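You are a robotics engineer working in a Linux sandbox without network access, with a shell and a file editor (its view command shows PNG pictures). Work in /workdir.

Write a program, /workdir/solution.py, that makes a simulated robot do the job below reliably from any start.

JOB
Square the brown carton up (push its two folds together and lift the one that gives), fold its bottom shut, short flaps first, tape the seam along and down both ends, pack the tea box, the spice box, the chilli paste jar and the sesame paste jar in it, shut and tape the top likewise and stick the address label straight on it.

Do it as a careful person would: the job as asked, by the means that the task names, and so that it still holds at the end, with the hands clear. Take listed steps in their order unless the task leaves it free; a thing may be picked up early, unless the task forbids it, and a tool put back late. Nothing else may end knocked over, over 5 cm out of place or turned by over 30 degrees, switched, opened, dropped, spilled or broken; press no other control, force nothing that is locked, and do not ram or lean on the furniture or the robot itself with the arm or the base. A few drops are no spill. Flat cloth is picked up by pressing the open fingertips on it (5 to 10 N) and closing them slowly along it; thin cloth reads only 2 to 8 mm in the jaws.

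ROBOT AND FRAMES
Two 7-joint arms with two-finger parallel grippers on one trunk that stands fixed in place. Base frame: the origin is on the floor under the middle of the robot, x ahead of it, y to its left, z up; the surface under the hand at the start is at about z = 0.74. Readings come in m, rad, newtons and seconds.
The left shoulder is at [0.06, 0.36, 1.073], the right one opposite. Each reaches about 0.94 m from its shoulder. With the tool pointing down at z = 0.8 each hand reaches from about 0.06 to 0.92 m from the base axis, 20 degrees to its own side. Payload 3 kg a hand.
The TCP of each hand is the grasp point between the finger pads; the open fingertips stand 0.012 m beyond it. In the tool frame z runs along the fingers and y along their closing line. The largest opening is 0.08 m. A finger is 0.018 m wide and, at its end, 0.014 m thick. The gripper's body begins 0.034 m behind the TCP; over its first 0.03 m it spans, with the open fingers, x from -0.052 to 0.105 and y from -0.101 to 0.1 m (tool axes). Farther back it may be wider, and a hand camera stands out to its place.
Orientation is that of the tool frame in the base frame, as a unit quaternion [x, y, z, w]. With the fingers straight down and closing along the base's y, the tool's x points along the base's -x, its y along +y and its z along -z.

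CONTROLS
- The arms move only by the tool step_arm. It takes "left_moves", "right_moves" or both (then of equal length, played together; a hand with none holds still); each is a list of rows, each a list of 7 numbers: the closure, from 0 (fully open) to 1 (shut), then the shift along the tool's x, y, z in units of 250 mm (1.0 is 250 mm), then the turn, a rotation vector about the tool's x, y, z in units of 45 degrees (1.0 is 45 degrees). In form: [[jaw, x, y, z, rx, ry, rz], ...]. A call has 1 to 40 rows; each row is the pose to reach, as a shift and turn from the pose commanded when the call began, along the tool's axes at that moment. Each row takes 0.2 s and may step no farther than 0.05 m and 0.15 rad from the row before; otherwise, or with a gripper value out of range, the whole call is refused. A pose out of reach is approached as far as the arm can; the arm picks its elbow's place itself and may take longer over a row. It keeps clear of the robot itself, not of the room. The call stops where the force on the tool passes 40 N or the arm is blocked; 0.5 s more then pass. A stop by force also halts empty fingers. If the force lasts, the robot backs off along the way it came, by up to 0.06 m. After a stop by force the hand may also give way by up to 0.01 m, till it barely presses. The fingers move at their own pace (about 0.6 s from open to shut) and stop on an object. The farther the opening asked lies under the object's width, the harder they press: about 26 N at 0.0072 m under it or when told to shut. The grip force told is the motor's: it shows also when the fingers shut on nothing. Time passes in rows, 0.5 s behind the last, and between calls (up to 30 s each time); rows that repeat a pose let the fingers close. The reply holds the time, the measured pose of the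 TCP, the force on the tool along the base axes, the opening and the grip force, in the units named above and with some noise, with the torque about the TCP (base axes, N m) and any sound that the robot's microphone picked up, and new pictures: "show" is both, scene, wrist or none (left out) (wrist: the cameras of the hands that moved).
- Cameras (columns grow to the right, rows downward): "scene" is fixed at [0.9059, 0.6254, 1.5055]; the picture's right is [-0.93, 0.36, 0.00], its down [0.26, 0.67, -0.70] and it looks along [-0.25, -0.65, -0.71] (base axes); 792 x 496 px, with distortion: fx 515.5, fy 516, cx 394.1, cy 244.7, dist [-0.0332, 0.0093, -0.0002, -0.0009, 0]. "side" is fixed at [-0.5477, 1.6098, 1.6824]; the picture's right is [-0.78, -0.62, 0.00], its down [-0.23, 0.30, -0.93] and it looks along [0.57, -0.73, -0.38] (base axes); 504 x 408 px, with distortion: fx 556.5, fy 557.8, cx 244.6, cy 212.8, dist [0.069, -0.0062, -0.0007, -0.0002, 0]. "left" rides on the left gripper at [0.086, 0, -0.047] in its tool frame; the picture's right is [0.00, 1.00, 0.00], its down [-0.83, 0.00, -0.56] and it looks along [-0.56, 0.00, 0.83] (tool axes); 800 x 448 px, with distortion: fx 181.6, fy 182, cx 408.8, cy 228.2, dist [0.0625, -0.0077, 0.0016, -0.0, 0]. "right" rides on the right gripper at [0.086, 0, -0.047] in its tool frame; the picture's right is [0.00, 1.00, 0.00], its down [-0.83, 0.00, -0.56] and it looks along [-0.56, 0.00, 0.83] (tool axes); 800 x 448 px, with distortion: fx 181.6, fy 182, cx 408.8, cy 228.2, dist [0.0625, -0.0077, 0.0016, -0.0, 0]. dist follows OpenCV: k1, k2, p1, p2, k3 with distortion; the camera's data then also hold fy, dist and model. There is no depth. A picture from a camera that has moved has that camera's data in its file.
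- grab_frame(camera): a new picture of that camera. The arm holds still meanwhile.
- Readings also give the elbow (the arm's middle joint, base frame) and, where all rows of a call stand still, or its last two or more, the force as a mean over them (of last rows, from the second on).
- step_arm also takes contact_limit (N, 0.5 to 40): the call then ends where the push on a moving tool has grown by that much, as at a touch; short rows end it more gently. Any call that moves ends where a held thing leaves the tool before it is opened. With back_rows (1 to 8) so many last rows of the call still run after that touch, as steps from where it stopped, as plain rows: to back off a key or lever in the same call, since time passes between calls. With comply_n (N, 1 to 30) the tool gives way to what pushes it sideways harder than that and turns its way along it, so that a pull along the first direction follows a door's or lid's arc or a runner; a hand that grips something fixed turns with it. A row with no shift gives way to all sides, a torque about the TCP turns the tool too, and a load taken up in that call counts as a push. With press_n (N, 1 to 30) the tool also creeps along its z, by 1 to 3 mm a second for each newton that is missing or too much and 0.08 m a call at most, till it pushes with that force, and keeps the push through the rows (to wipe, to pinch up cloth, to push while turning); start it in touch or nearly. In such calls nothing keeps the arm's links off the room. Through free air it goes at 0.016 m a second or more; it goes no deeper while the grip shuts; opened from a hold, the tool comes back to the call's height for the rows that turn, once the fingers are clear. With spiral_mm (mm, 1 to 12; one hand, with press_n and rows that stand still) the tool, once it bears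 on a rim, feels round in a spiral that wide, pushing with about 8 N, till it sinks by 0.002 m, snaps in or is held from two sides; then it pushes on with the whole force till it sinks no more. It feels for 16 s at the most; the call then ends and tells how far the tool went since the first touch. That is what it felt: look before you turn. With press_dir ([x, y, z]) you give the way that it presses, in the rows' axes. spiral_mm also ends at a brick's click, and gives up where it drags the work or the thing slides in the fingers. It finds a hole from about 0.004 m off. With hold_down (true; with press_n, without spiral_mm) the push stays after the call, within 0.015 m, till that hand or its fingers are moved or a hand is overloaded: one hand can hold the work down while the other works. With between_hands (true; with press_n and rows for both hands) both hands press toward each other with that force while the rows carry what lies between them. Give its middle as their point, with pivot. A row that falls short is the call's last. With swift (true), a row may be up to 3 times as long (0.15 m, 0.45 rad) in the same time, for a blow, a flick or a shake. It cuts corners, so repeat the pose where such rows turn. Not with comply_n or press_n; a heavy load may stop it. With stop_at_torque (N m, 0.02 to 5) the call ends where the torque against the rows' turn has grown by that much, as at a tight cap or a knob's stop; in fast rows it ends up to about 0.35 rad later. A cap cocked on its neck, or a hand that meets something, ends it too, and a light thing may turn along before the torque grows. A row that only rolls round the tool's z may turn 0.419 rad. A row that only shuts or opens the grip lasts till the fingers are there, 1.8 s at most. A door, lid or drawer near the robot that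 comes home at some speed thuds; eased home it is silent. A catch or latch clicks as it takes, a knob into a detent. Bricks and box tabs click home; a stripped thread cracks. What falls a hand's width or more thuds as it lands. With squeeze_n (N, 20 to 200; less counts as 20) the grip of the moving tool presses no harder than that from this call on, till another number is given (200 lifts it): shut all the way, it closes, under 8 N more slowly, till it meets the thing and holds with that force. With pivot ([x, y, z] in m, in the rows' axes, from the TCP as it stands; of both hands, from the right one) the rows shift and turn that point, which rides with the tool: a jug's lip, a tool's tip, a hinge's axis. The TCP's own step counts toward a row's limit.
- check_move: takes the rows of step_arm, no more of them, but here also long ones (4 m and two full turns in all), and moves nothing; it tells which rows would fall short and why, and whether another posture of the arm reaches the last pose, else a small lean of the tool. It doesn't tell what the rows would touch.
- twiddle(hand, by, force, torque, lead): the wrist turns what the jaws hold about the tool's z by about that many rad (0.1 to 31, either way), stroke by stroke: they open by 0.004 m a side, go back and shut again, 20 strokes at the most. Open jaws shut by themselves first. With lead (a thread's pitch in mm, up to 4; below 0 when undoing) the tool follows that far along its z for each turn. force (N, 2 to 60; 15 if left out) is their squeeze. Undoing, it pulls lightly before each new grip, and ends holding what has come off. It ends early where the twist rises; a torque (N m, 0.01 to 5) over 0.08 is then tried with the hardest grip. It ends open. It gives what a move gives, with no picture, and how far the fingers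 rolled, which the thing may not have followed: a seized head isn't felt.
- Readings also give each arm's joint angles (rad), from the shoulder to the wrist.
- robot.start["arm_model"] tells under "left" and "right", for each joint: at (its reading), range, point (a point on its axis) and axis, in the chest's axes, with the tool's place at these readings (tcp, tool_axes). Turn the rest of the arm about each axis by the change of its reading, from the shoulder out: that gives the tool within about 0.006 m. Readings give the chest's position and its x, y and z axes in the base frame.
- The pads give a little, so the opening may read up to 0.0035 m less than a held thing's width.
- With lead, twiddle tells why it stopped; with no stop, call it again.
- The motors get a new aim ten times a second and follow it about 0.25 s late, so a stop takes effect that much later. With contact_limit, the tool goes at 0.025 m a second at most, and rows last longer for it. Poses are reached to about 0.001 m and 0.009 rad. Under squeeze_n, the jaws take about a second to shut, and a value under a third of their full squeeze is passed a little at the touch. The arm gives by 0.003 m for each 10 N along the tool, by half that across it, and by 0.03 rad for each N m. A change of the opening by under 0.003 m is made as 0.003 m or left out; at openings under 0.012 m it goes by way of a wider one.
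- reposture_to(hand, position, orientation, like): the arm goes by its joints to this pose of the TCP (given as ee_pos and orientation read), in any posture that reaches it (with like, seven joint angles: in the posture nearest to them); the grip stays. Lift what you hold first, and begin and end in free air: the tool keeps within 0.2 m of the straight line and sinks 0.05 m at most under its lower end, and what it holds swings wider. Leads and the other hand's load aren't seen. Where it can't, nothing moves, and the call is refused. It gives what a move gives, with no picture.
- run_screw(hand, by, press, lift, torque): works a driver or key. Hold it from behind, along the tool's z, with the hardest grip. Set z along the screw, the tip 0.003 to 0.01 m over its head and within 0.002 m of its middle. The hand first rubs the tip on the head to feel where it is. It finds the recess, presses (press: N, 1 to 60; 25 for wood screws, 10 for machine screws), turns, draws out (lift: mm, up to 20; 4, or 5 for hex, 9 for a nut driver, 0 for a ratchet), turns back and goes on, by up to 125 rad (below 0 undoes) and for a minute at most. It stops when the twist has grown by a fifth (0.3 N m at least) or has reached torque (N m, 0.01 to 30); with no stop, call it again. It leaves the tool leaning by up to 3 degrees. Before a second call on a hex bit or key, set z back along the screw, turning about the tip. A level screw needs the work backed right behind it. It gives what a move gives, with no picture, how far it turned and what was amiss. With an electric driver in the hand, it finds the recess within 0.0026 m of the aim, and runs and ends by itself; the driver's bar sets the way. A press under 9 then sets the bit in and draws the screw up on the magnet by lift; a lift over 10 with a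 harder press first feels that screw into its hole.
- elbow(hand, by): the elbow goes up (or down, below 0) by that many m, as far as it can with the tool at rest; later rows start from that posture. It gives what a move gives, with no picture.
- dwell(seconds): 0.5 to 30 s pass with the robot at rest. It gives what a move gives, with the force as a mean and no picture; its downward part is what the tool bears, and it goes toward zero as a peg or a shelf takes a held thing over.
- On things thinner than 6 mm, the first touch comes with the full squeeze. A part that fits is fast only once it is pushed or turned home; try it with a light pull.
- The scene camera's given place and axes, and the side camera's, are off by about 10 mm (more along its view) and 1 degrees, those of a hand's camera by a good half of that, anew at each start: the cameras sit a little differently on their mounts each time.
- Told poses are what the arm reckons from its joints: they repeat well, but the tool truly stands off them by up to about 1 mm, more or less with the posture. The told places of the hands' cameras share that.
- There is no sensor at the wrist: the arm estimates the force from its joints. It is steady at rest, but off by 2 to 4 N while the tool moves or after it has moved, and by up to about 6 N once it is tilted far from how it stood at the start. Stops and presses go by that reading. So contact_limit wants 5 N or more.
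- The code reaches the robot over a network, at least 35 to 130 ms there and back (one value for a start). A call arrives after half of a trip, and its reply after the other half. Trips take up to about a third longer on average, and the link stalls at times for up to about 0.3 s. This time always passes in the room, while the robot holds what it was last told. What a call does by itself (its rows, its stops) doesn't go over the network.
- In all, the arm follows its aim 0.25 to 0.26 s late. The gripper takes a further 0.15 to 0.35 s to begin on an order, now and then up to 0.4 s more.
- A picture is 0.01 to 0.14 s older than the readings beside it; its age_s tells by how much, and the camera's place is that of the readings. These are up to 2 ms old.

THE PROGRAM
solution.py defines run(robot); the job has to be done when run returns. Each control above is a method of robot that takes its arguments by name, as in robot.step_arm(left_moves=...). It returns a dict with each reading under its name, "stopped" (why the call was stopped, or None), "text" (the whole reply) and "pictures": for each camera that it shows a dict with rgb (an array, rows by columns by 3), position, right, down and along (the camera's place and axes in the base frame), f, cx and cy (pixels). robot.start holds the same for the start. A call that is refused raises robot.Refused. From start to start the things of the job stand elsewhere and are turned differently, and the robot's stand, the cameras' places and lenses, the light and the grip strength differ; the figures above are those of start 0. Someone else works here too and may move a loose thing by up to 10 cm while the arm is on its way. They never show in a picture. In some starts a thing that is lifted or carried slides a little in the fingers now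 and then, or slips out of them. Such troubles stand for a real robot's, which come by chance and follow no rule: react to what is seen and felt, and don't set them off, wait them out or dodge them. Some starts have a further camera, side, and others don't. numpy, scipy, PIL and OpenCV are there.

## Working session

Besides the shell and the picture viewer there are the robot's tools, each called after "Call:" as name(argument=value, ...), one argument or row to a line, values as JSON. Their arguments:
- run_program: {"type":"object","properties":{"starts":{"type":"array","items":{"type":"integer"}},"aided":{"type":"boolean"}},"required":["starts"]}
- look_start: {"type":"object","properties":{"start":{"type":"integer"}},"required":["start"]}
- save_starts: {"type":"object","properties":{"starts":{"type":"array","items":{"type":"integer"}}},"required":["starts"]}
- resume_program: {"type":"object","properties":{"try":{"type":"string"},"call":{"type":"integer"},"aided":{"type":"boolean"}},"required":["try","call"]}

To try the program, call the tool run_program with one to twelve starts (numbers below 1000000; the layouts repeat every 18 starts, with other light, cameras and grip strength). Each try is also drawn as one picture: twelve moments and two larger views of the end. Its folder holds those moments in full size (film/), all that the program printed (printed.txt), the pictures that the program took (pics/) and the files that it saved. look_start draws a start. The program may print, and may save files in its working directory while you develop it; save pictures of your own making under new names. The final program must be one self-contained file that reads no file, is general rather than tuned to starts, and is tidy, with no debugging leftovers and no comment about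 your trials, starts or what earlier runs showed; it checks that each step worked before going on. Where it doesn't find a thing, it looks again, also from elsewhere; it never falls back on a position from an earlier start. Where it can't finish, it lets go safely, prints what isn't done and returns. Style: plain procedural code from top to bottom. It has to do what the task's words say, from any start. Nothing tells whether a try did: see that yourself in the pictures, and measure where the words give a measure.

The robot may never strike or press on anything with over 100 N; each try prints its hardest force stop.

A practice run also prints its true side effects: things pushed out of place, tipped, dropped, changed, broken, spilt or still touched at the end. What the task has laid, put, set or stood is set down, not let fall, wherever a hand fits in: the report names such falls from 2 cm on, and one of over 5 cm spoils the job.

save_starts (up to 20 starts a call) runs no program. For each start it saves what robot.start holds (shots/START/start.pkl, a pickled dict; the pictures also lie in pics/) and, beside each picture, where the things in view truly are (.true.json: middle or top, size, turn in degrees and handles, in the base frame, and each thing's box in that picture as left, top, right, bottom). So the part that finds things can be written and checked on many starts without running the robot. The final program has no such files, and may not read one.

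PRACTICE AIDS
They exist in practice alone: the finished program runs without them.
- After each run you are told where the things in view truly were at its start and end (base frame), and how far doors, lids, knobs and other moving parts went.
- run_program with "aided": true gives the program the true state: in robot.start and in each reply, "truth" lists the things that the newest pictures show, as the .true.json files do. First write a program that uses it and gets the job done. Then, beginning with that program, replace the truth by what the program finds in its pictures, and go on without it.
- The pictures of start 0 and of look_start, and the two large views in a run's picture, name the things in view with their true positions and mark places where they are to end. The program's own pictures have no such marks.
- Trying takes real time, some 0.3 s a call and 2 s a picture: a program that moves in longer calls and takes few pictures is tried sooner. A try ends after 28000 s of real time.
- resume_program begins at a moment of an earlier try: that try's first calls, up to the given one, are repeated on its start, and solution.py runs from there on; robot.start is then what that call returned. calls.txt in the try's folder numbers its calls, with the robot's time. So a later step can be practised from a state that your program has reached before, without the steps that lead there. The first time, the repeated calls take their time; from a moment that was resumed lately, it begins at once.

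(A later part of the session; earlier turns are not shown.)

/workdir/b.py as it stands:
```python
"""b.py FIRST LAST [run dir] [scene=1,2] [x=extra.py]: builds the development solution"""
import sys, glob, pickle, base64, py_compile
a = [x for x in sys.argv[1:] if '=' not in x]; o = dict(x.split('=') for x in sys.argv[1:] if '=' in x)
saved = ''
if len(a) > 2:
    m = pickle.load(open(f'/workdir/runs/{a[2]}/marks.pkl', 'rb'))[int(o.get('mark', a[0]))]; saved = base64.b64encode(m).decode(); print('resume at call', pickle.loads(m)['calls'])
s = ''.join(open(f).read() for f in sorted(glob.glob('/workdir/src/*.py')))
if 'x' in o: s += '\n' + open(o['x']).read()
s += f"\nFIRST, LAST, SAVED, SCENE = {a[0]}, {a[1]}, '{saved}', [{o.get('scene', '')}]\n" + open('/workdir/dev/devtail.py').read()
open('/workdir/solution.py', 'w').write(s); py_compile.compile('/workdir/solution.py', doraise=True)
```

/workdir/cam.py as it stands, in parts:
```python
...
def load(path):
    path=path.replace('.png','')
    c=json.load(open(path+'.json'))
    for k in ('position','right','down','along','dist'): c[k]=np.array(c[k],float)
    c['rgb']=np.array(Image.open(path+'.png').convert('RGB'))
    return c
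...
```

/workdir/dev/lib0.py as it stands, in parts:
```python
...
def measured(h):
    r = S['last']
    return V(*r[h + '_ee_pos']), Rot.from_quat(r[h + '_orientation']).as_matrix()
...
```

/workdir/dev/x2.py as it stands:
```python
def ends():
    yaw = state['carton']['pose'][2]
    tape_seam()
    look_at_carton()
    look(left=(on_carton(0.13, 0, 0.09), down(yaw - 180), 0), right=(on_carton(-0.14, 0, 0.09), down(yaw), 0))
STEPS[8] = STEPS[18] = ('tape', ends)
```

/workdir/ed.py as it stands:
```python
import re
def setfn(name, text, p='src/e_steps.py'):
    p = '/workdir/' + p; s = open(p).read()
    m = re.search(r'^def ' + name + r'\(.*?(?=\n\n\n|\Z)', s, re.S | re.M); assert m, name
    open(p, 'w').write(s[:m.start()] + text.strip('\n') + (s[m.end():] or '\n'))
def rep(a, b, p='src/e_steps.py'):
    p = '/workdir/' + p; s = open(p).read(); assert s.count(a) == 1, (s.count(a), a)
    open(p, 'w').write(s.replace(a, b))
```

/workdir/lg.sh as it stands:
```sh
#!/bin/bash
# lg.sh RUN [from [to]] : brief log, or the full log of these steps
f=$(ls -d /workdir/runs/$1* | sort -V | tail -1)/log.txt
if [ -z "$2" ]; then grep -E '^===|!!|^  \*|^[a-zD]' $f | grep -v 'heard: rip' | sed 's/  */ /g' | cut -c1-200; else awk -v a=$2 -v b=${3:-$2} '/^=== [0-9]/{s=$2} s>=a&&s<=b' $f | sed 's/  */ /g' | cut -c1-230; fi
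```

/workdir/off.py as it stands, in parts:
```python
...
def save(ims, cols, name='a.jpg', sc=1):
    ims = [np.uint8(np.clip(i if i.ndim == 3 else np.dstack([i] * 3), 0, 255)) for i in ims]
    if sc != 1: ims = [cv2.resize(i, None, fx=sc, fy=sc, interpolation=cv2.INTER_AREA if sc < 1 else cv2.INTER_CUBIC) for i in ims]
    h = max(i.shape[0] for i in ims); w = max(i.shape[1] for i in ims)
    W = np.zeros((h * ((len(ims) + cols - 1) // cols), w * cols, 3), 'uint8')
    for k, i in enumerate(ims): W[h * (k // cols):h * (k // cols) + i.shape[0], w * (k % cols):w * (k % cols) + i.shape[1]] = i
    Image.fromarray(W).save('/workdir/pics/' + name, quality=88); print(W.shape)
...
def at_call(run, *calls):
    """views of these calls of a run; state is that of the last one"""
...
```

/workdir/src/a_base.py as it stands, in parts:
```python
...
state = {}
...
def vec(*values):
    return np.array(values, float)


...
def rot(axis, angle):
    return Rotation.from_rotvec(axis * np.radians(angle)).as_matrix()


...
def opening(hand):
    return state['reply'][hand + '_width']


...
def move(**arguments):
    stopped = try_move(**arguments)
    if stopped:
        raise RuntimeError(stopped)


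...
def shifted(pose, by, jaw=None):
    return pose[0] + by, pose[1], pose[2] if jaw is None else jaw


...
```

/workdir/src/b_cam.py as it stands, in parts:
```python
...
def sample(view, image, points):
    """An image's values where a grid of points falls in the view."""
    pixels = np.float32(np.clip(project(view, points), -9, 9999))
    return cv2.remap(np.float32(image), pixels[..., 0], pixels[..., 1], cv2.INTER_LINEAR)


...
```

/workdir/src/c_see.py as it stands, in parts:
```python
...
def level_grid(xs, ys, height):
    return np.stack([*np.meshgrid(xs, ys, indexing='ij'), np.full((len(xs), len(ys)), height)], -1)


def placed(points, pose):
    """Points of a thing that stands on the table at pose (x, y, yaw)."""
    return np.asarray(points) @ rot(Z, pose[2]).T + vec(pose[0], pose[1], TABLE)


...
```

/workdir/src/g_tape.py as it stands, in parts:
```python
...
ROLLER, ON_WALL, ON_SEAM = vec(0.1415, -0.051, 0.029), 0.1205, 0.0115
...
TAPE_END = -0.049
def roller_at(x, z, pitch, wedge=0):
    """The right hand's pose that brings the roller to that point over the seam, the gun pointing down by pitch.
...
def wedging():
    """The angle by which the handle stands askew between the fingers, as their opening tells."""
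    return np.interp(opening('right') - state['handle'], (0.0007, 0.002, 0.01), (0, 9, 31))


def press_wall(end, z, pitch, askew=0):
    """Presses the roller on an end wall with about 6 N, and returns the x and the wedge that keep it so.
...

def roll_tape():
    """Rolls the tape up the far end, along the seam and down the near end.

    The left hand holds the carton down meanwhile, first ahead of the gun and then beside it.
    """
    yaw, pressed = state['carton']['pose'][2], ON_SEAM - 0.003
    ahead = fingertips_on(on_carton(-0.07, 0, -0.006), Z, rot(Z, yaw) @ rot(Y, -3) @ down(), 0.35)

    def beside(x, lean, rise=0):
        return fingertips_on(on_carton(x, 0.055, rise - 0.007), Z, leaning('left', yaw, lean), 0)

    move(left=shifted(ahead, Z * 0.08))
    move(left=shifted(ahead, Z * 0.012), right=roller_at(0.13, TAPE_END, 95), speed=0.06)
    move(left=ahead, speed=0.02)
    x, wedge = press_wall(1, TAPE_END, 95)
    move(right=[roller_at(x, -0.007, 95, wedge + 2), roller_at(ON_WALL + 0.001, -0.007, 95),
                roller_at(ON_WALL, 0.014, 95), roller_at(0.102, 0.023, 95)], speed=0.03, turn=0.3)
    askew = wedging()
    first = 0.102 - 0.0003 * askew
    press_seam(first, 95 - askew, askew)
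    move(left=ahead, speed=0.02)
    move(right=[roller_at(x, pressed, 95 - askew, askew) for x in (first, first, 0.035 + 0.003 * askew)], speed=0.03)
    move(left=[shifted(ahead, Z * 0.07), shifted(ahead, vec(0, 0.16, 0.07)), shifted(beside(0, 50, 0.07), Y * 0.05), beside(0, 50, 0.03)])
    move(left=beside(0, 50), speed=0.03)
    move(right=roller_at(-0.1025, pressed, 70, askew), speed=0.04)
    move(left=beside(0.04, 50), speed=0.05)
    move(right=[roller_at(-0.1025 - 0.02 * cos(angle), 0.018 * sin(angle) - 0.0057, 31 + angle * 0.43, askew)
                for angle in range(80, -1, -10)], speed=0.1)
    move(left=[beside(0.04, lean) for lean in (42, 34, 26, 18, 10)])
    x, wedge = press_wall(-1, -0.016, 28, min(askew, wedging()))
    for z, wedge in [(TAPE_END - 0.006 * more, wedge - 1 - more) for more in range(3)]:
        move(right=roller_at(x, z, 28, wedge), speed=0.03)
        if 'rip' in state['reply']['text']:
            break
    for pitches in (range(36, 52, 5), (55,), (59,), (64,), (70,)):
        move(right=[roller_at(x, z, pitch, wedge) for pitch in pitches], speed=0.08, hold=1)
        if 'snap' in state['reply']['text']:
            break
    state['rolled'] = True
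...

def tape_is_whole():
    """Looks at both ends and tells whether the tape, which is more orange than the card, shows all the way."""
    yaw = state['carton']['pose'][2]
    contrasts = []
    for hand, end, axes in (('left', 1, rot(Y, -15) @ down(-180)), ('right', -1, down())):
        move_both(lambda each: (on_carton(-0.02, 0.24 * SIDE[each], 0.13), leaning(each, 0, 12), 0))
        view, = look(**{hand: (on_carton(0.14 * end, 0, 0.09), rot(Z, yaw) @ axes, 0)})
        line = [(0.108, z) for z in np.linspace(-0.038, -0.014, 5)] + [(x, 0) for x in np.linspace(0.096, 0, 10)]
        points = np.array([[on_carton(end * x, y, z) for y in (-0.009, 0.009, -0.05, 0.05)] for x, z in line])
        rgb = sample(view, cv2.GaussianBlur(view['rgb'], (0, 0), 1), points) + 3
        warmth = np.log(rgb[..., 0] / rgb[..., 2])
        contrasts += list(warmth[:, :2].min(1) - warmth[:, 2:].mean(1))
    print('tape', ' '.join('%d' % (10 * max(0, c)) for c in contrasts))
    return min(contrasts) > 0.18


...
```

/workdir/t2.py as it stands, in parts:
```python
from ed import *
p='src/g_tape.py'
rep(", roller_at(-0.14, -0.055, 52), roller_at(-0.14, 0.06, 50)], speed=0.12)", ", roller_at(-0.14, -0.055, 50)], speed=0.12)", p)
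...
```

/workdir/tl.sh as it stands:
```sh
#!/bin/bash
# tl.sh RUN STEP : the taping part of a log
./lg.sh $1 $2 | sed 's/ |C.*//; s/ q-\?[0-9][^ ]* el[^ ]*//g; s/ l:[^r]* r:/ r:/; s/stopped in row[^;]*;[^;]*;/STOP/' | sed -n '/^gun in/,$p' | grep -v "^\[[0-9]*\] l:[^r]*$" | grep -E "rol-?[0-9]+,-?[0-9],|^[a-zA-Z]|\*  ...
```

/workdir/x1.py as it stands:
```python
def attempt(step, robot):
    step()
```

```bash
cd /workdir && cat mk.py; cat > e_tmp.py <<'E'
from ed import *
G='src/g_tape.py'
rep("""    move(left=shifted(ahead, Z * 0.08))
    move(left=shifted(ahead, Z * 0.012), right=roller_at(0.13, TAPE_END, 95), speed=0.06)
    move(left=ahead, speed=0.02)
""", """    move(left=shifted(ahead, Z * 0.08, 0))
    move(left=shifted(ahead, Z * 0.03, 0), right=roller_at(0.13, TAPE_END, 95), speed=0.06)
    move(left=[shifted(ahead, Z * 0.03)] * 3 + [ahead], speed=0.02)
""", G)
E
python3 e_tmp.py
python3 - <<'E'
s=open('/workdir/src/g_tape.py').read()
a=s.index('def roll_tape'); b=s.index('def tape_is_whole')
f=s[a:b]
f=f.replace("""    x, wedge = press_wall(-1, -0.016, 28, min(askew, wedging()))
""","""    x, wedge = press_wall(-1, -0.045, 28, min(askew, wedging()))
    for z in list(np.arange(-0.041, -0.004, 0.004)) + list(np.arange(-0.009, -0.05, -0.004)):
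        move(right=roller_at(x, z, 28, wedge), speed=0.03)
        print('z', round(z * 1000))
""")
open('/workdir/x2.py','w').write(f+open('/workdir/x1.py').read())
E
python3 b.py 8 8 090_start47 x=x2.py
```

```text
"""mk.py RUN CALL : makes mark 50 from the state at a picture call"""
import pickle,sys
d='/workdir/runs/'+sys.argv[1]; n=int(sys.argv[2])
m=pickle.load(open(d+'/marks.pkl','rb')); R=pickle.load(open(d+'/replies.pkl','rb'))
s=pickle.loads(R[n][1]); s['calls']=n
if len(sys.argv)>3: exec(sys.argv[3])
m[50]=pickle.dumps(s); pickle.dump(m,open(d+'/marks.pkl','wb'))
resume at call 99
```

Call:
resume_program(
  try="090_start47",
  call=99,
  aided=true,
)

```text
start 47: the program ran to its end; ended at 403 s after 83 calls; force stops 0; side effects: none; picture: runs/092_start47/film.png
truly, at the start (base frame, m): brown carton middle [0.666, -0.014, 0.742], turned -87.0 degrees; tea box middle [0.789, 0.19, 0.777], turned 177.0 degrees; brown carton inside top [0.621, -0.016, 0.818], turned -87.0 degrees; spice box middle [0.596, 0.204, 0.775], turned 147.0 degrees; chilli paste jar middle [0.699, 0.211, 0.777], turned 19.0 degrees; sesame paste jar middle [0.877, 0.136, 0.773], turned 173.0 degrees; address label middle [0.923, -0.302, 0.815], turned -88.0 degrees; brown carton back bottom flap middle [0.584, -0.168, 0.751], turned to 0.0 degrees (shut 90.0, open 0.0); brown carton right bottom flap middle [0.59, -0.198, 0.744], turned to -0.0 degrees (shut 90.0, open 0.0); brown carton back wall middle [0.673, -0.164, 0.751], turned to 178.0 degrees (shut 90.0, open 0.0); brown carton left bottom flap middle [0.58, 0.012, 0.748], turned to 0.0 degrees (shut 90.0, open 0.0); brown carton back top flap middle [0.762, -0.159, 0.751], turned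 to 0.0 degrees (shut 90.0, open 0.0); brown carton front bottom flap middle [0.577, -0.018, 0.742], turned to 0.0 degrees (shut 90.0, open 0.0); brown carton left wall middle [0.664, 0.016, 0.748], turned to 2.0 degrees (shut 90.0, open 0.0); brown carton left top flap middle [0.749, 0.02, 0.748], turned to 0.0 degrees (shut 90.0, open 0.0); brown carton front top flap middle [0.755, -0.01, 0.742], turned to 0.0 degrees (shut 90.0, open 0.0)
truly, at the end (base frame, m): brown carton middle [0.645, -0.046, 0.866], turned -1.0 degrees; tea box middle [0.721, 0.639, 0.777], turned 90.0 degrees; brown carton inside top [0.647, 0.03, 0.911], turned -1.0 degrees; spice box middle [0.62, 0.745, 0.775], turned 90.0 degrees; chilli paste jar middle [0.72, 0.744, 0.777], turned -65.0 degrees; sesame paste jar middle [0.619, 0.638, 0.773], turned -81.0 degrees; address label middle [0.923, -0.302, 0.815], turned -88.0 degrees; brown carton back bottom flap middle [0.654, 0.069, 0.917], turned to 90.2 degrees (shut 90.0, open 0.0); brown carton back wall middle [0.655, 0.107, 0.866], turned to 92.5 degrees (shut 90.0, open 0.0); brown carton left bottom flap middle [0.581, 0.03, 0.913], turned to 89.9 degrees (shut 90.0, open 0.0); brown carton left wall middle [0.543, 0.033, 0.866], turned to 87.5 degrees (shut 90.0, open 0.0); brown carton front bottom flap middle [0.646, -0.008, 0.917], turned to 90.1 degrees (shut 90.0, open 0.0); brown carton right bottom flap middle [0.719, 0.03, 0.913], turned to 89.9 degrees (shut 90.0, open 0.0); brown carton back top flap middle [0.655, 0.107, 0.778], turned to -0.3 degrees (shut 90.0, open 0.0)
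truly, parts that move: brown carton back bottom flap turns from 90 (shut) to 0 (open) degrees: 0 at the start, 0 to 90.3 on the way, 90.2 at the end; brown carton right bottom flap turns from 90 (shut) to 0 (open) degrees: -0 at the start, -0 to 108.4 on the way, 89.9 at the end; brown carton back wall turns from 90 (shut) to 0 (open) degrees: 178 at the start, 45 to 178 on the way, 92.5 at the end; brown carton left bottom flap turns from 90 (shut) to 0 (open) degrees: 0 at the start, 0 to 109 on the way, 89.9 at the end; brown carton back top flap turns from 90 (shut) to 0 (open) degrees: 0 at the start, -0.7 to 1.2 on the way, -0.3 at the end; brown carton front bottom flap turns from 90 (shut) to 0 (open) degrees: 0 at the start, 0 to 90.3 on the way, 90.1 at the end; brown carton left wall turns from 90 (shut) to 0 (open) degrees: 2 at the start, 2 to 135 on the way, 87.5 at the end; brown carton left top flap turns from 90 (shut) to 0 (open) degrees: 0 at the start, 0 to 0 on the way, 0 at the end
```

```bash
cd /workdir && ./tl.sh 092_start47 8 | tr '\n' '|' | sed 's/|z/ z/g' | tr '|' '\n'; grep -A4 '^gun in hand' runs/092_start47/log.txt | cut -c1-100
```

```text
gun in hand [-0.1 0.9 3.8] 0.62
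[112] F-3,-0,-5 w22 !!rol131,-0,-50 T0.15 a-0.4 
[114] F-1,-1,-6 w22 !!rol123,0,-49 T0.21 a-0.1 
[115] e1,-2,1 F2,-1,-6 w25 !!rip; rol88,2,-35 T-0.67 a-1.7 
[116] e2,-2,1 F2,-3,-6 w26 !!rol86,3,-35 T-0.78 a-1.7 
[117] e2,-2,1 F4,-1,-6 w26 !!rol83,2,-35 T-0.59 a-1.8 
[118] e2,-2,1 F3,0,-5 w27 !!rol80,2,-35 T-0.72 a-1.8 
[119] F-2,-1,-5 w22 !!rip; rol101,-0,23 T0.03 a0.2 
[120] F-2,-1,-4 w22 !!rol102,-0,24 T0.11 a0.1 
[121] e-0,-0,18 F-2,0,-2 w22 !!rip; stopped in row 6 (right hand): the force on the tool changed by 
slid 7.0 0.0
[123] e1,-0,4 F-1,0,3 w22 !!rip, rip; rol36,0,12 T0.37 a-0.0 
[126] e0,0,2 F-2,-2,4 w22 !!rip, rip, rip, rip; rol-98,0,11 T-0.23 a-1.1 
[128] e1,0,-3 F-4,2,-6 w22 !!rol-122,-1,-9 T0.30 a0.0 
[129] e1,-0,-3 F-5,-0,-7 w22 !!rol-121,-1,-8 T0.51 a-0.3 
[130] e1,0,-2 F-3,1,-6 w22 !!rol-122,-1,-47 T0.37 a-0.3 
[131] e-1,1,-3 F-8,0,-7 w27 !!rip; rol-100,-0,-14 T0.86 a0.8 
[132] e-1,0,-4 F-8,-0,-7 w27 !!rol-100,-1,-10 T0.85 a0.8  z -41
[133] e-1,0,-4 F-8,-1,-7 w27 !!rol-99,-1,-6 T0.88 a0.7  z -37
[134] e-0,0,-3 F-9,0,-6 w27 !!rip; rol-99,-1,-1 T0.99 a0.5  z -33
[135] e-0,1,-4 F-7,0,-6 w27 !!rol-99,-0,2 T0.94 a0.5  z -29
[136] e-1,1,-4 F-8,0,-6 w27 !!rol-99,-0,7 T0.84 a0.4  z -25
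[137] e-1,1,-4 F-7,2,-7 w27 !!rol-99,-0,10 T0.86 a0.6  z -21
[138] e-0,1,-4 F-8,-1,-7 w27 !!rol-99,-1,14 T0.83 a0.6  z -17
[139] e-1,0,-4 F-7,2,-7 w27 !!rol-99,-1,18 T0.99 a0.5  z -13
[140] e-1,1,-4 F-6,1,-8 w27 !!rip; rol-99,-0,22 T0.86 a0.4  z -9
[141] e-0,1,-5 F-8,-0,-6 w27 !!rol-99,-0,25 T0.89 a0.4  z -5
[142] e-0,1,-3 F-7,-0,-5 w27 !!rol-99,-0,23 T1.05 a0.5  z -9
[143] e-1,0,-3 F-5,0,-7 w27 !!rol-99,-0,19 T0.78 a0.4  z -13
[144] e-1,1,-3 F-8,-0,-4 w27 !!rip; rol-99,0,15 T0.94 a0.4  z -17
[145] e-1,1,-3 F-8,0,-4 w27 !!rol-99,0,11 T0.89 a0.4  z -21
[146] e-0,1,-3 F-8,1,-6 w27 !!rol-99,0,7 T0.74 a0.4  z -25
[147] e-1,1,-3 F-6,0,-4 w27 !!rol-99,-0,3 T0.91 a0.4  z -29
[148] e-1,1,-4 F-7,0,-6 w27 !!rol-99,0,-1 T0.74 a0.4  z -33
[149] e-1,1,-3 F-7,1,-6 w27 !!rip; rol-99,-0,-5 T0.79 a0.4  z -37
[150] e-0,1,-2 F-7,2,-4 w27 !!rol-99,0,-8 T0.91 a0.4  z -41
[151] e-0,1,-3 F-9,-1,-6 w27 !!rol-99,0,-13 T0.80 a0.4  z -45
[152] e-0,1,-3 F-7,1,-6 w27 !!rol-99,0,-17 T0.88 a0.4  z -49
[153] e-0,1,-3 F-8,2,-6 w27 !!rol-98,1,-16 T0.99 a0.9 
[154] e-1,1,-3 F-10,-1,-6 w27 !!rol-97,1,-18 T1.04 a0.9 
[155] e-0,0,-3 F-10,2,-5 w28 !!rol-96,-0,-22 T1.08 a1.0 
[156] e-2,1,-1 F-11,-0,-3 w28 !!rol-81,0,-32 T0.66 a0.4 
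[157] e-3,2,-0 F-14,0,-1 w28 !!rol-80,1,-34 T0.85 a0.5 
[158] e-4,3,2 F-17,0,4 w29 !!rol-80,3,-35 T0.96 a0.6 
[159] e-4,2,4 F-17,2,8 w30 !!rol-79,4,-38 T1.07 a0.8 
[160] e-5,5,7 F-17,2,14 w32 !!rol-76,6,-38 T0.96 a-0.1 
[161] e1,0,-2 F-2,-0,-6 w23 !!rol-139,0,-51 T0.37 a-0.3 
[162] e1,0,-3 F-3,0,-7 w23 !!rol-138,-0,-51 T0.21 a-0.2 
[163] e2,-0,0 F1,1,-6 w22 !!snap; rol169,-247,-88 T0.32 a-0.3 
 * gun 879,-435 1.1 0.0 (180) true 879,-436,769 y1 t0 
tape 4 4 4 4 5 6 6 6 6 7 7 7 7 7 7 8 8 9 8 9 6 6 6 7 7 6 7 7 7 7
The carton is packed, taped and labelled.
gun in hand [-0.1  0.9  3.8] 0.62
[111]  l:574,35,1006 F-1,-1,0 w80   
[112]  l:574,35,957 F-1,0,3 w80 r:824,12,1050 F-3,-0,-5 w22  !!rol131,-0,-50 T0.15 a-0.4 
[113]  l:575,35,931 e0,-0,6 F0,-0,12 w50   
[114]  l:575,35,931 e0,-0,6 F0,-1,12 w50 r:817,14,1050 F-1,-1,-6 w22  !!rol123,0,-49 T0.21 a-0.1 
```

```bash
cd /workdir && ./tl.sh 090_start38 18 | head -22;  ./tl.sh 090_start38 8 | sed -n '11,19p'; ./tl.sh 090_start40 8 | sed -n '10,19p'
```

```text
gun in hand [ 1.1 -0.1 3.3] 0.64
[274] F3,0,-5 w22 !!rol130,-0,-49 T0.06 a0.0 
[276] F3,-1,-4 w22 !!rol123,-0,-49 T0.28 a0.0 
[277] e2,-1,1 F9,0,-4 w25 !!rip; rol96,2,-39 T-0.74 a-1.9 
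[278] e3,-1,1 F10,0,-4 w25 !!rol93,2,-38 T-0.76 a-1.8 
[279] F2,-1,-4 w22 !!rip; rol102,0,23 T-0.02 a0.1 
[280] F2,-1,-4 w22 !!rol102,-1,23 T0.03 a0.0 
[281] e0,-0,15 F2,-1,-1 w22 !!rip; stopped in row 8 (right hand): the force on the tool changed by a
slid 4.3 0.0
[283] e0,0,3 F4,-1,3 w22 !!rip, rip; rol35,1,11 T0.44 a0.0 
[286] e1,-1,2 F4,-0,6 w22 !!rip, rip, rip, rip; rol-100,0,11 T-0.14 a-0.7 
[288] e0,-1,-2 F3,-0,-3 w22 !!rol-123,0,-8 T0.23 a0.2 
[290] e0,-1,-2 F3,0,-3 w22 !!rol-123,0,-17 T0.18 a-0.2 
[291] e-3,-1,-3 F-3,-1,-3 w25 !!rol-105,-1,9 T1.01 a1.2 
[292] e-2,-1,-3 F-5,0,-2 w26 !!rol-101,-0,8 T0.89 a1.4 
[293] e-2,-1,-3 F-4,1,-2 w26 !!rol-100,-1,-22 T1.05 a1.3 
[294] e-2,-1,-3 F-5,-0,-2 w26 !!rol-99,-0,-25 T1.16 a1.3 
[295] e-3,-1,-3 F-5,1,-3 w27 !!rol-98,0,-29 T1.25 a1.4 
[296] e-3,0,-1 F-7,0,1 w27 !!snap; rol-85,1,-37 T1.13 a1.0 
[297] e0,-1,-2 F3,-0,-3 w25 !!rol-138,0,-51 T0.39 a-0.4 
 * gun 697,-397 16.6 0.0 (178) true 697,-397,769 y17 t0 
tape 4 3 4 4 4 6 6 6 5 6 6 6 6 6 6 0 0 0 0 0 7 7 7 7 7 7 7 7 7 6
slid 5.8 0.0
[113] e0,-0,3 F3,-2,6 w22 !!rip, rip; rol36,1,12 T0.23 a-0.1 
[114] e0,0,3 F4,0,6 w22 !!rol35,1,12 T0.48 a0.2 
[115] e0,0,3 F4,-1,7 w22 !!rol35,1,11 T0.44 a0.1 
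[116] e1,-0,2 F5,-2,7 w22 !!rip, rip, rip, rip; rol-98,0,11 T-0.29 a-1.2 
[117] e1,0,2 F5,-1,7 w22 !!rol-98,0,11 T-0.30 a-1.1 
[118] e-0,0,-3 F4,0,-3 w22 !!rol-122,0,-8 T0.28 a-0.1 
[120] e0,0,-2 F3,-0,-4 w22 !!rol-123,0,-17 T0.35 a-0.2 
[121] e-1,1,-3 F-4,0,-4 w24 !!rip; rol-105,-0,6 T0.94 a1.1 
[111] e1,0,4 F3,-1,9 w22 !!rip, rip; rol37,1,12 T0.16 a-0.3 
[112] e1,0,3 F0,-0,7 w22 !!rol36,1,12 T0.18 a-0.1 
[114] e1,1,2 F3,0,8 w22 !!rip, rip, rip, rip; rol-98,1,11 T-0.52 a-1.3 
[115] e0,1,2 F0,1,9 w22 !!rol-99,1,11 T-0.42 a-1.1 
[116] e1,1,-4 F1,-2,-2 w22 !!rol-122,1,-10 T0.07 a0.2 
[118] e1,1,-3 F2,-1,1 w22 !!rip; rol-122,1,-18 T0.15 a-0.3 
[119] e-1,1,-4 F-6,-1,-1 w22 !!rol-117,0,-14 T0.71 a1.0 
[120] e-1,2,-4 F-6,-1,-0 w22 !!rip; rol-115,0,-45 T0.80 a1.1 
[121] e-2,1,-4 F-6,1,-2 w22 !!snap; rol-113,0,-48 T1.03 a1.0 
[122] e1,1,-4 F1,-2,-0 w22 !!rol-137,-0,-52 T0.09 a-0.6 
```

```bash
cd /workdir && grep -n '\* gun' -B1 runs/090_start40/log.txt | cut -c1-60 | head -4; grep -B3 '^gun in' runs/090_start40/log.txt | cut -c1-40 | head -4; cat > t1.py <<'E'
exec(open('off.py').read())
import re
L=open('runs/090_start40/log.txt').read().split('\n')
i=[k for k,l in enumerate(L) if l.startswith('gun in')][0]
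n=int(re.match(r'\[(\d+)',L[i-2]).group(1))
v,=at_call('090_start40',n)
p,R=measured('right'); off,turn=state['held']
ims=[]
for zz in (0.054,0.029):
    g=level_grid(np.arange(0.06,0.19,0.00025),np.arange(0.05,-0.08,-0.00025),zz).transpose(1,0,2)
    im=sample(v,v['rgb'],p+(off+g@turn.T)@R.T)
    im=np.uint8(255*(im/255)**.6).copy()
    for x in np.arange(0.06,0.19,0.01):
        for y in np.arange(-0.07,0.05,0.01): cv2.circle(im,(int((x-.06)/.00025),int((.05-y)/.00025)),1,(0,255,255),-1)
    cv2.circle(im,(int((.1415-.06)/.00025),int((.05+.051)/.00025)),46,(0,255,0),1)
    ims.append(im)
save(ims,2)
E
python3 t1.py
```

```text
13-  * flat  658,-66 12.4 (89 93 52 1) true 642,6,742 y-78 t
14:  * gun  692,-472 3.9 0.0 (179) true 692,-472,769 y4 t0 
--
118-[90]  r:618,-447,909 F-1,-1,1 w80   |C600,-49,866 y-2 t9
[98]  r:786,20,1051 F1,-0,-2 w22  !!rol1
[99]  l:693,224,1068 F-2,0,1 w79   |C600
[100]  l:570,147,1069 F-0,1,3 w79   |C60
gun in hand [ 0.1 -0.2 -0.7] 0.68
(520, 1040, 3)
```

View /workdir/pics/a.jpg

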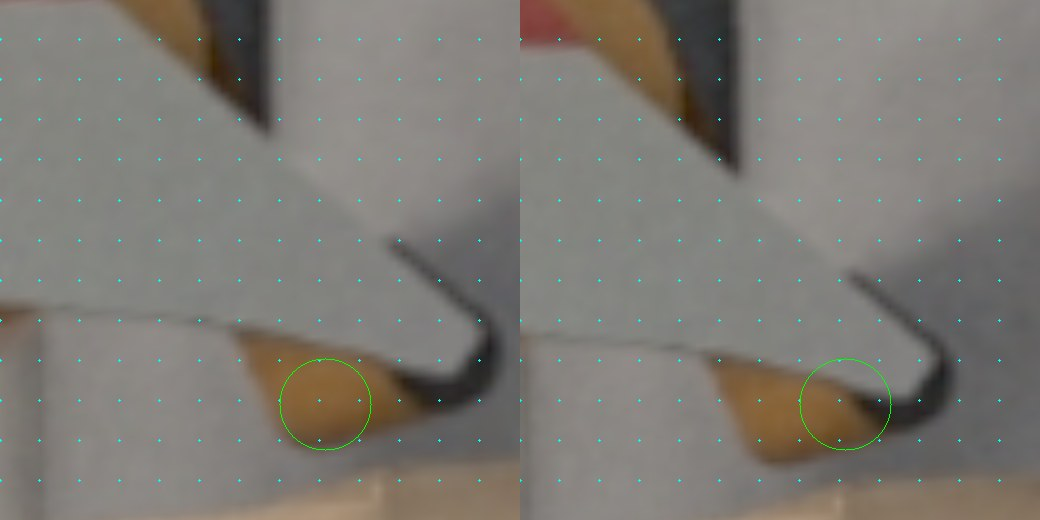

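```bash
cd /workdir && cat > t1.py <<'E'
exec(open('off.py').read())
ims=[]
S=0.0004
def mark(im):
    im=np.uint8(255*(im/255)**.7).copy()
    for x in np.arange(0.0,0.2,0.02):
        for y in np.arange(-0.08,0.1,0.02): cv2.circle(im,(int(x/S),int((.1-y)/S)),1,(0,255,255),-1)
    cv2.circle(im,(int((.1415)/S),int((.1+.051)/S)),int(.0115/S),(0,255,0),1)
    ims.append(im)
G=lambda zz: level_grid(np.arange(0.0,0.2,S),np.arange(0.1,-0.09,-S),zz).transpose(1,0,2)
v,=at_call('090_start40',90)
mark(sample(v,v['rgb'],placed(G(0.052),(.692,-.472,3.9))))
v,=at_call('090_start40',99)
p,R=measured('right'); off,turn=state['held']
mark(sample(v,v['rgb'],p+(off+G(0.001)@turn.T)@R.T))
save(ims,2)
E
python3 t1.py
```

```text
(475, 1000, 3)
```

View /workdir/pics/a.jpg

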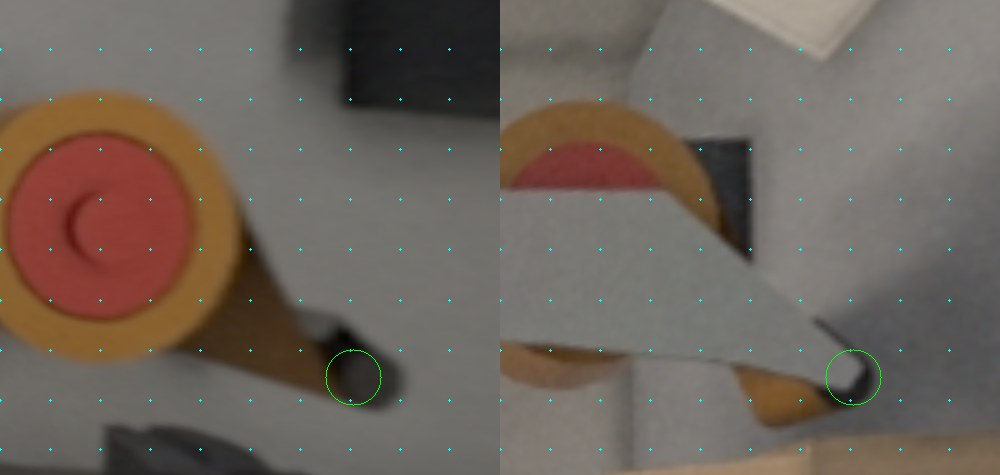

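```bash
cd /workdir && cat > t1.py <<'E'
import pickle
R=pickle.load(open('runs/091_start41/replies.pkl','rb'))
for n in (269,274,277,279,282,285,289,290,291,292):
    t=[t for t in R[n][0]['truth'] if 'gun' in t['name']]
    print(n, [{k:v for k,v in x.items() if k not in ('name','box','boxes')} for x in t])
E
python3 t1.py | cut -c1-420
```

```text
269 [{'centre': [0.776, 0.033, 0.936], 'size': [0.307, 0.125, 0.058], 'yaw': 122.0, 'tilt': 93, 'foot_top_z': [0.779, 1.093], 'handles': [[0.762, 0.027, 1.03]]}]
274 [{'centre': [0.767, 0.029, 0.933], 'size': [0.307, 0.125, 0.058], 'yaw': 173.0, 'tilt': 91, 'foot_top_z': [0.775, 1.092], 'handles': [[0.758, 0.028, 1.028]]}]
277 [{'centre': [0.76, 0.028, 0.932], 'size': [0.307, 0.125, 0.058], 'yaw': -178.0, 'tilt': 90, 'foot_top_z': [0.775, 1.089], 'handles': [[0.748, 0.028, 1.026]]}]
279 [{'centre': [0.745, 0.027, 0.999], 'size': [0.307, 0.125, 0.058], 'yaw': -173.0, 'tilt': 89, 'foot_top_z': [0.841, 1.158], 'handles': [[0.736, 0.028, 1.094]]}]
282 [{'centre': [0.679, 0.028, 0.993], 'size': [0.307, 0.125, 0.058], 'yaw': -176.0, 'tilt': 90, 'foot_top_z': [0.835, 1.152], 'handles': [[0.67, 0.028, 1.088]]}]
285 [{'centre': [0.48, 0.027, 1.006], 'size': [0.307, 0.125, 0.058], 'yaw': -2.0, 'tilt': 89, 'foot_top_z': [0.84, 1.172], 'handles': [[0.427, 0.028, 1.085]]}]
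289 [{'centre': [0.356, 0.027, 0.938], 'size': [0.307, 0.125, 0.058], 'yaw': -1.0, 'tilt': 90, 'foot_top_z': [0.81, 1.065], 'handles': [[0.266, 0.028, 0.966]]}]
290 [{'centre': [0.359, 0.026, 0.936], 'size': [0.307, 0.125, 0.058], 'yaw': -2.0, 'tilt': 88, 'foot_top_z': [0.807, 1.065], 'handles': [[0.269, 0.029, 0.965]]}]
291 [{'centre': [0.359, 0.025, 0.903], 'size': [0.307, 0.125, 0.058], 'yaw': -2.0, 'tilt': 88, 'foot_top_z': [0.774, 1.031], 'handles': [[0.269, 0.028, 0.932]]}]
292 [{'centre': [0.411, 0.025, 0.933], 'size': [0.307, 0.125, 0.058], 'yaw': -3.0, 'tilt': 88, 'foot_top_z': [0.773, 1.094], 'handles': [[0.34, 0.028, 0.996]]}]
```

```bash
cd /workdir && python3 - <<'E'
s=open('/workdir/src/g_tape.py').read()
a=s.index('def roll_tape'); b=s.index('def tape_is_whole')
f=s[a:b]
f=f[:f.index("    x, wedge = press_wall(-1")]+"""    pose = state['carton']['pose'].copy()
    for pitch, more, dyaw in [(28,0,0),(28,3,0),(28,6,0),(31,0,0),(34,0,0),(37,0,0),(23,0,0),(23,3,0),(23,6,0),(28,0,4),(28,0,-4),(28,0,0),(19,0,0)]:
        state['carton']['pose'] = vec(*(placed(X * -0.12, pose) + rot(Z, pose[2] + dyaw) @ X * 0.12)[:2], pose[2] + dyaw)
        move(right=roller_at(-0.128, -0.016, pitch, wedging()))
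        x, wedge = press_wall(-1, -0.016, pitch, 0)
        move(right=roller_at(x, -0.016, pitch, wedge - more), speed=0.03)
        move(right=roller_at(x, -0.056, pitch, wedge - 1 - more), speed=0.03)
        r = state['reply']; print('DEV', pitch, more, dyaw, 'x', round(x * 1000), 'rips', r['text'].count('rip'), 'w', round(1000 * opening('right'), 1), 'T', r['right_torque'][1], end='')
        for p in range(pitch + 3, 56, 3):
            move(right=roller_at(x, -0.056, p, wedge - 1), speed=0.08)
            if 'snap' in state['reply']['text']:
                print('DEV cut at', p); break
        move(right=[roller_at(-ON_WALL - 0.004, TAPE_END, p), roller_at(-0.13, TAPE_END, p)], speed=0.12)
    state['carton']['pose'] = pose
    1/0
"""
open('/workdir/x2.py','w').write(f+open('/workdir/x1.py').read())
E
python3 b.py 8 8 090_start47 x=x2.py
```

```text
resume at call 99
```

Call:
resume_program(
  try="090_start47",
  call=99,
)

```text
start 47: the program ran to its end; ended at 519 s after 218 calls; force stops 0; side effects: order back bottom is still touched; order gun is still touched; picture: runs/093_start47/film.png
truly, at the start (base frame, m): brown carton middle [0.666, -0.014, 0.742], turned -87.0 degrees; tea box middle [0.789, 0.19, 0.777], turned 177.0 degrees; brown carton inside top [0.621, -0.016, 0.818], turned -87.0 degrees; spice box middle [0.596, 0.204, 0.775], turned 147.0 degrees; chilli paste jar middle [0.699, 0.211, 0.777], turned 19.0 degrees; sesame paste jar middle [0.877, 0.136, 0.773], turned 173.0 degrees; address label middle [0.923, -0.302, 0.815], turned -88.0 degrees; brown carton back bottom flap middle [0.584, -0.168, 0.751], turned to 0.0 degrees (shut 90.0, open 0.0); brown carton right bottom flap middle [0.59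, -0.198, 0.744], turned to -0.0 degrees (shut 90.0, open 0.0); brown carton back wall middle [0.673, -0.164, 0.751], turned to 178.0 degrees (shut 90.0, open 0.0); brown carton left bottom flap middle [0.58, 0.012, 0.748], turned to 0.0 degrees (shut 90.0, open 0.0); brown carton back top flap middle [0.762, -0.159, 0.751], turned to 0.0 degrees (shut 90.0, open 0.0); brown carton front bottom flap middle [0.577, -0.018, 0.742], turned to 0.0 degrees (shut 90.0, open 0.0); brown carton left wall middle [0.664, 0.016, 0.748], turned to 2.0 degrees (shut 90.0, open 0.0); brown carton left top flap middle [0.749, 0.02, 0.748], turned to 0.0 degrees (shut 90.0, open 0.0); brown carton front top flap middle [0.755, -0.01, 0.742], turned to 0.0 degrees (shut 90.0, open 0.0)
truly, at the end (base frame, m): brown carton middle [0.692, -0.038, 0.866], turned 13.0 degrees; tea box middle [0.721, 0.639, 0.777], turned 90.0 degrees; spice box middle [0.62, 0.745, 0.775], turned 90.0 degrees; chilli paste jar middle [0.72, 0.744, 0.777], turned -65.0 degrees; sesame paste jar middle [0.619, 0.638, 0.773], turned -81.0 degrees; address label middle [0.923, -0.302, 0.815], turned -88.0 degrees; brown carton back bottom flap middle [0.671, 0.076, 0.917], turned to 90.1 degrees (shut 90.0, open 0.0); brown carton right bottom flap middle [0.744, 0.054, 0.913], turned to 89.8 degrees (shut 90.0, open 0.0); brown carton back wall middle [0.663, 0.113, 0.866], turned to 92.3 degrees (shut 90.0, open 0.0); brown carton front bottom flap middle [0.683, -0.001, 0.917], turned to 89.9 degrees (shut 90.0, open 0.0); brown carton left bottom flap middle [0.611, 0.021, 0.913], turned to 89.8 degrees (shut 90.0, open 0.0); red tape gun middle [0.453, 0.005, 0.985], turned -26.0 degrees; brown carton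 right wall middle [0.781, 0.062, 0.866], turned to 87.7 degrees (shut 90.0, open 0.0); brown carton left wall middle [0.573, 0.014, 0.866], turned to 87.8 degrees (shut 90.0, open 0.0); brown carton back top flap middle [0.662, 0.115, 0.778], turned to -3.0 degrees (shut 90.0, open 0.0); brown carton right top flap middle [0.781, 0.061, 0.782], turned to -0.0 degrees (shut 90.0, open 0.0)
truly, parts that move: brown carton back bottom flap turns from 90 (shut) to 0 (open) degrees: 0 at the start, 0 to 90.3 on the way, 90.1 at the end; brown carton right bottom flap turns from 90 (shut) to 0 (open) degrees: -0 at the start, -0 to 90 on the way, 89.8 at the end; brown carton back wall turns from 90 (shut) to 0 (open) degrees: 178 at the start, 92.3 to 178 on the way, 92.3 at the end; brown carton left bottom flap turns from 90 (shut) to 0 (open) degrees: 0 at the start, 0 to 90 on the way, 89.8 at the end; brown carton back top flap turns from 90 (shut) to 0 (open) degrees: 0 at the start, -3.5 to 2.7 on the way, -3 at the end; brown carton front bottom flap turns from 90 (shut) to 0 (open) degrees: 0 at the start, 0 to 90.3 on the way, 89.9 at the end; brown carton left wall turns from 90 (shut) to 0 (open) degrees: 2 at the start, 2 to 87.8 on the way, 87.8 at the end; brown carton left top flap turns from 90 (shut) to 0 (open) degrees: 0 at the start, 0 to 0 on the way, 0 at the end
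```

```bash
cd /workdir && grep -E '^DEV|^failed|^slid' runs/093_start47/log.txt | sed 's/\[.*//' 
```

```text
slid 7.3 0.0
DEV 28 0 0 x -120 rips 1 w 26.9 T 1.11
DEV cut at 49
DEV 28 3 0 x -120 rips 1 w 28.6 T 0.97
DEV cut at 49
DEV 28 6 0 x -120 rips 1 w 30.2 T 1.24
DEV 31 0 0 x -120 rips 1 w 28.3 T 1.09
DEV 34 0 0 x -120 rips 1 w 28.1 T 0.94
DEV 37 0 0 x -120 rips 1 w 27.9 T 0.99
DEV 23 0 0 x -120 rips 0 w 28.1 T 1.23
DEV 23 3 0 x -120 rips 0 w 29.4 T 0.94
DEV 23 6 0 x -120 rips 0 w 30.7 T 1.13
DEV 28 0 4 x -120 rips 0 w 27.7 T 0.98
DEV 28 0 -4 x -113 rips 0 w 26.9 T 0.71
DEV 28 0 0 x -106 rips 0 w 26.9 T 0.84
failed press_wall:1745 < roll_tape:2067 < tape_seam:1838 < go:2143 RuntimeError: the roller does not bear on the carton
```

```bash
cd /workdir && python3 - <<'E'
s=open('/workdir/x2.py').read()
a=s.index("[(28,0,0),"); b=s.index(":\n",a)
s=s[:a]+"[(28,0,0),(28,0,3),(28,0,6),(28,0,9),(23,0,2),(19,0,2),(28,0,-2),(28,0,-4),(28,0,-6),(28,0,-8)]"+s[b:]
s=s.replace("wedge - 1 - more), speed=0.03)\n","wedge - 1 - more), speed=0.03, show='scene')\n").replace("r['right_torque'][1], end='')","r['right_torque'][1], [(t['yaw'], t['tilt']) for t in r['truth'] if t['name'] in ('red tape gun', 'brown carton')], round(pose[2], 1))")
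open('/workdir/x2.py','w').write(s)
E
python3 b.py 8 8 090_start47 x=x2.py
```

```text
resume at call 99
```

Call:
resume_program(
  try="090_start47",
  call=99,
  aided=true,
)

```text
start 47: the program ran to its end; ended at 453 s after 153 calls; force stops 0; side effects: order back bottom is still touched; order gun is still touched; picture: runs/094_start47/film.png
truly, at the start (base frame, m): brown carton middle [0.666, -0.014, 0.742], turned -87.0 degrees; tea box middle [0.789, 0.19, 0.777], turned 177.0 degrees; brown carton inside top [0.621, -0.016, 0.818], turned -87.0 degrees; spice box middle [0.596, 0.204, 0.775], turned 147.0 degrees; chilli paste jar middle [0.699, 0.211, 0.777], turned 19.0 degrees; sesame paste jar middle [0.877, 0.136, 0.773], turned 173.0 degrees; address label middle [0.923, -0.302, 0.815], turned -88.0 degrees; brown carton back bottom flap middle [0.584, -0.168, 0.751], turned to 0.0 degrees (shut 90.0, open 0.0); brown carton right bottom flap middle [0.59, -0.198, 0.744], turned to -0.0 degrees (shut 90.0, open 0.0); brown carton back wall middle [0.673, -0.164, 0.751], turned to 178.0 degrees (shut 90.0, open 0.0); brown carton left bottom flap middle [0.58, 0.012, 0.748], turned to 0.0 degrees (shut 90.0, open 0.0); brown carton back top flap middle [0.762, -0.159, 0.751], turned to 0.0 degrees (shut 90.0, open 0.0); brown carton front bottom flap middle [0.577, -0.018, 0.742], turned to 0.0 degrees (shut 90.0, open 0.0); brown carton left wall middle [0.664, 0.016, 0.748], turned to 2.0 degrees (shut 90.0, open 0.0); brown carton left top flap middle [0.749, 0.02, 0.748], turned to 0.0 degrees (shut 90.0, open 0.0); brown carton front top flap middle [0.755, -0.01, 0.742], turned to 0.0 degrees (shut 90.0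, open 0.0)
truly, at the end (base frame, m): brown carton middle [0.667, -0.044, 0.866], turned 5.0 degrees; tea box middle [0.721, 0.639, 0.777], turned 90.0 degrees; spice box middle [0.62, 0.745, 0.775], turned 90.0 degrees; chilli paste jar middle [0.72, 0.744, 0.777], turned -65.0 degrees; sesame paste jar middle [0.619, 0.638, 0.773], turned -81.0 degrees; address label middle [0.923, -0.302, 0.815], turned -88.0 degrees; brown carton back bottom flap middle [0.662, 0.072, 0.917], turned to 90.1 degrees (shut 90.0, open 0.0); brown carton right bottom flap middle [0.731, 0.041, 0.913], turned to 89.8 degrees (shut 90.0, open 0.0); brown carton back wall middle [0.658, 0.11, 0.866], turned to 92.3 degrees (shut 90.0, open 0.0); brown carton front bottom flap middle [0.664, -0.006, 0.917], turned to 90.0 degrees (shut 90.0, open 0.0); red tape gun middle [0.427, 0.042, 0.964], turned -21.0 degrees; brown carton right wall middle [0.769, 0.043, 0.866], turned to 87.7 degrees (shut 90.0, open 0.0); brown carton left bottom flap middle [0.594, 0.025, 0.913], turned to 89.8 degrees (shut 90.0, open 0.0); brown carton back top flap middle [0.658, 0.111, 0.778], turned to -2.1 degrees (shut 90.0, open 0.0); brown carton left wall middle [0.556, 0.023, 0.866], turned to 87.7 degrees (shut 90.0, open 0.0); brown carton right top flap middle [0.769, 0.043, 0.782], turned to -0.0 degrees (shut 90.0, open 0.0)
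truly, parts that move: brown carton back bottom flap turns from 90 (shut) to 0 (open) degrees: 0 at the start, 0 to 90.3 on the way, 90.1 at the end; brown carton right bottom flap turns from 90 (shut) to 0 (open) degrees: -0 at the start, -0 to 90 on the way, 89.8 at the end; brown carton back wall turns from 90 (shut) to 0 (open) degrees: 178 at the start, 92.3 to 178 on the way, 92.3 at the end; brown carton left bottom flap turns from 90 (shut) to 0 (open) degrees: 0 at the start, 0 to 90 on the way, 89.8 at the end; brown carton back top flap turns from 90 (shut) to 0 (open) degrees: 0 at the start, -2.3 to 2.7 on the way, -2.1 at the end; brown carton front bottom flap turns from 90 (shut) to 0 (open) degrees: 0 at the start, 0 to 90.3 on the way, 90 at the end; brown carton left wall turns from 90 (shut) to 0 (open) degrees: 2 at the start, 2 to 87.7 on the way, 87.7 at the end; brown carton left top flap turns from 90 (shut) to 0 (open) degrees: 0 at the start, 0 to 0 on the way, 0 at the end
```

```bash
cd /workdir && grep -E '^DEV|^failed|^slid' runs/094_start47/log.txt | tr '\n' ' ' | sed 's/DEV cut/cut/g; s/DEV/\n/g' 
```

```text
slid 6.2 0.0 
 28 0 0 x -117 rips 1 w 27.3 T 1.07 [(-4.0, 90), (-8.0, 88)] -4.9 cut at 49 
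 28 0 3 x -120 rips 1 w 27.3 T 1.07 [(-4.0, 90), (-4.0, 89)] -4.9 cut at 46 
 28 0 6 x -120 rips 1 w 28.1 T 1.0 [(-4.0, 90), (-1.0, 89)] -4.9 cut at 46 
 28 0 9 x -120 rips 1 w 29.0 T 1.1 [(-4.0, 90), (4.0, 91)] -4.9 cut at 43 
 23 0 2 x -120 rips 1 w 29.4 T 0.9 [(-4.0, 90), (-4.0, 91)] -4.9 
 19 0 2 x -120 rips 0 w 29.6 T 0.97 [(-2.0, 90), (-5.0, 90)] -4.9 
 28 0 -2 x -120 rips 0 w 29.2 T 1.03 [(-1.0, 90), (-8.0, 90)] -4.9 
 28 0 -4 x -120 rips 1 w 28.3 T 0.93 [(3.0, 90), (-13.0, 88)] -4.9 
 28 0 -6 x -120 rips 0 w 27.7 T 1.1 [(5.0, 90), (-20.0, 86)] -4.9 cut at 37 failed move:136 < roll_tape:2066 < tape_seam:1838 < go:2143 RuntimeError: a pose was out of reach 
```

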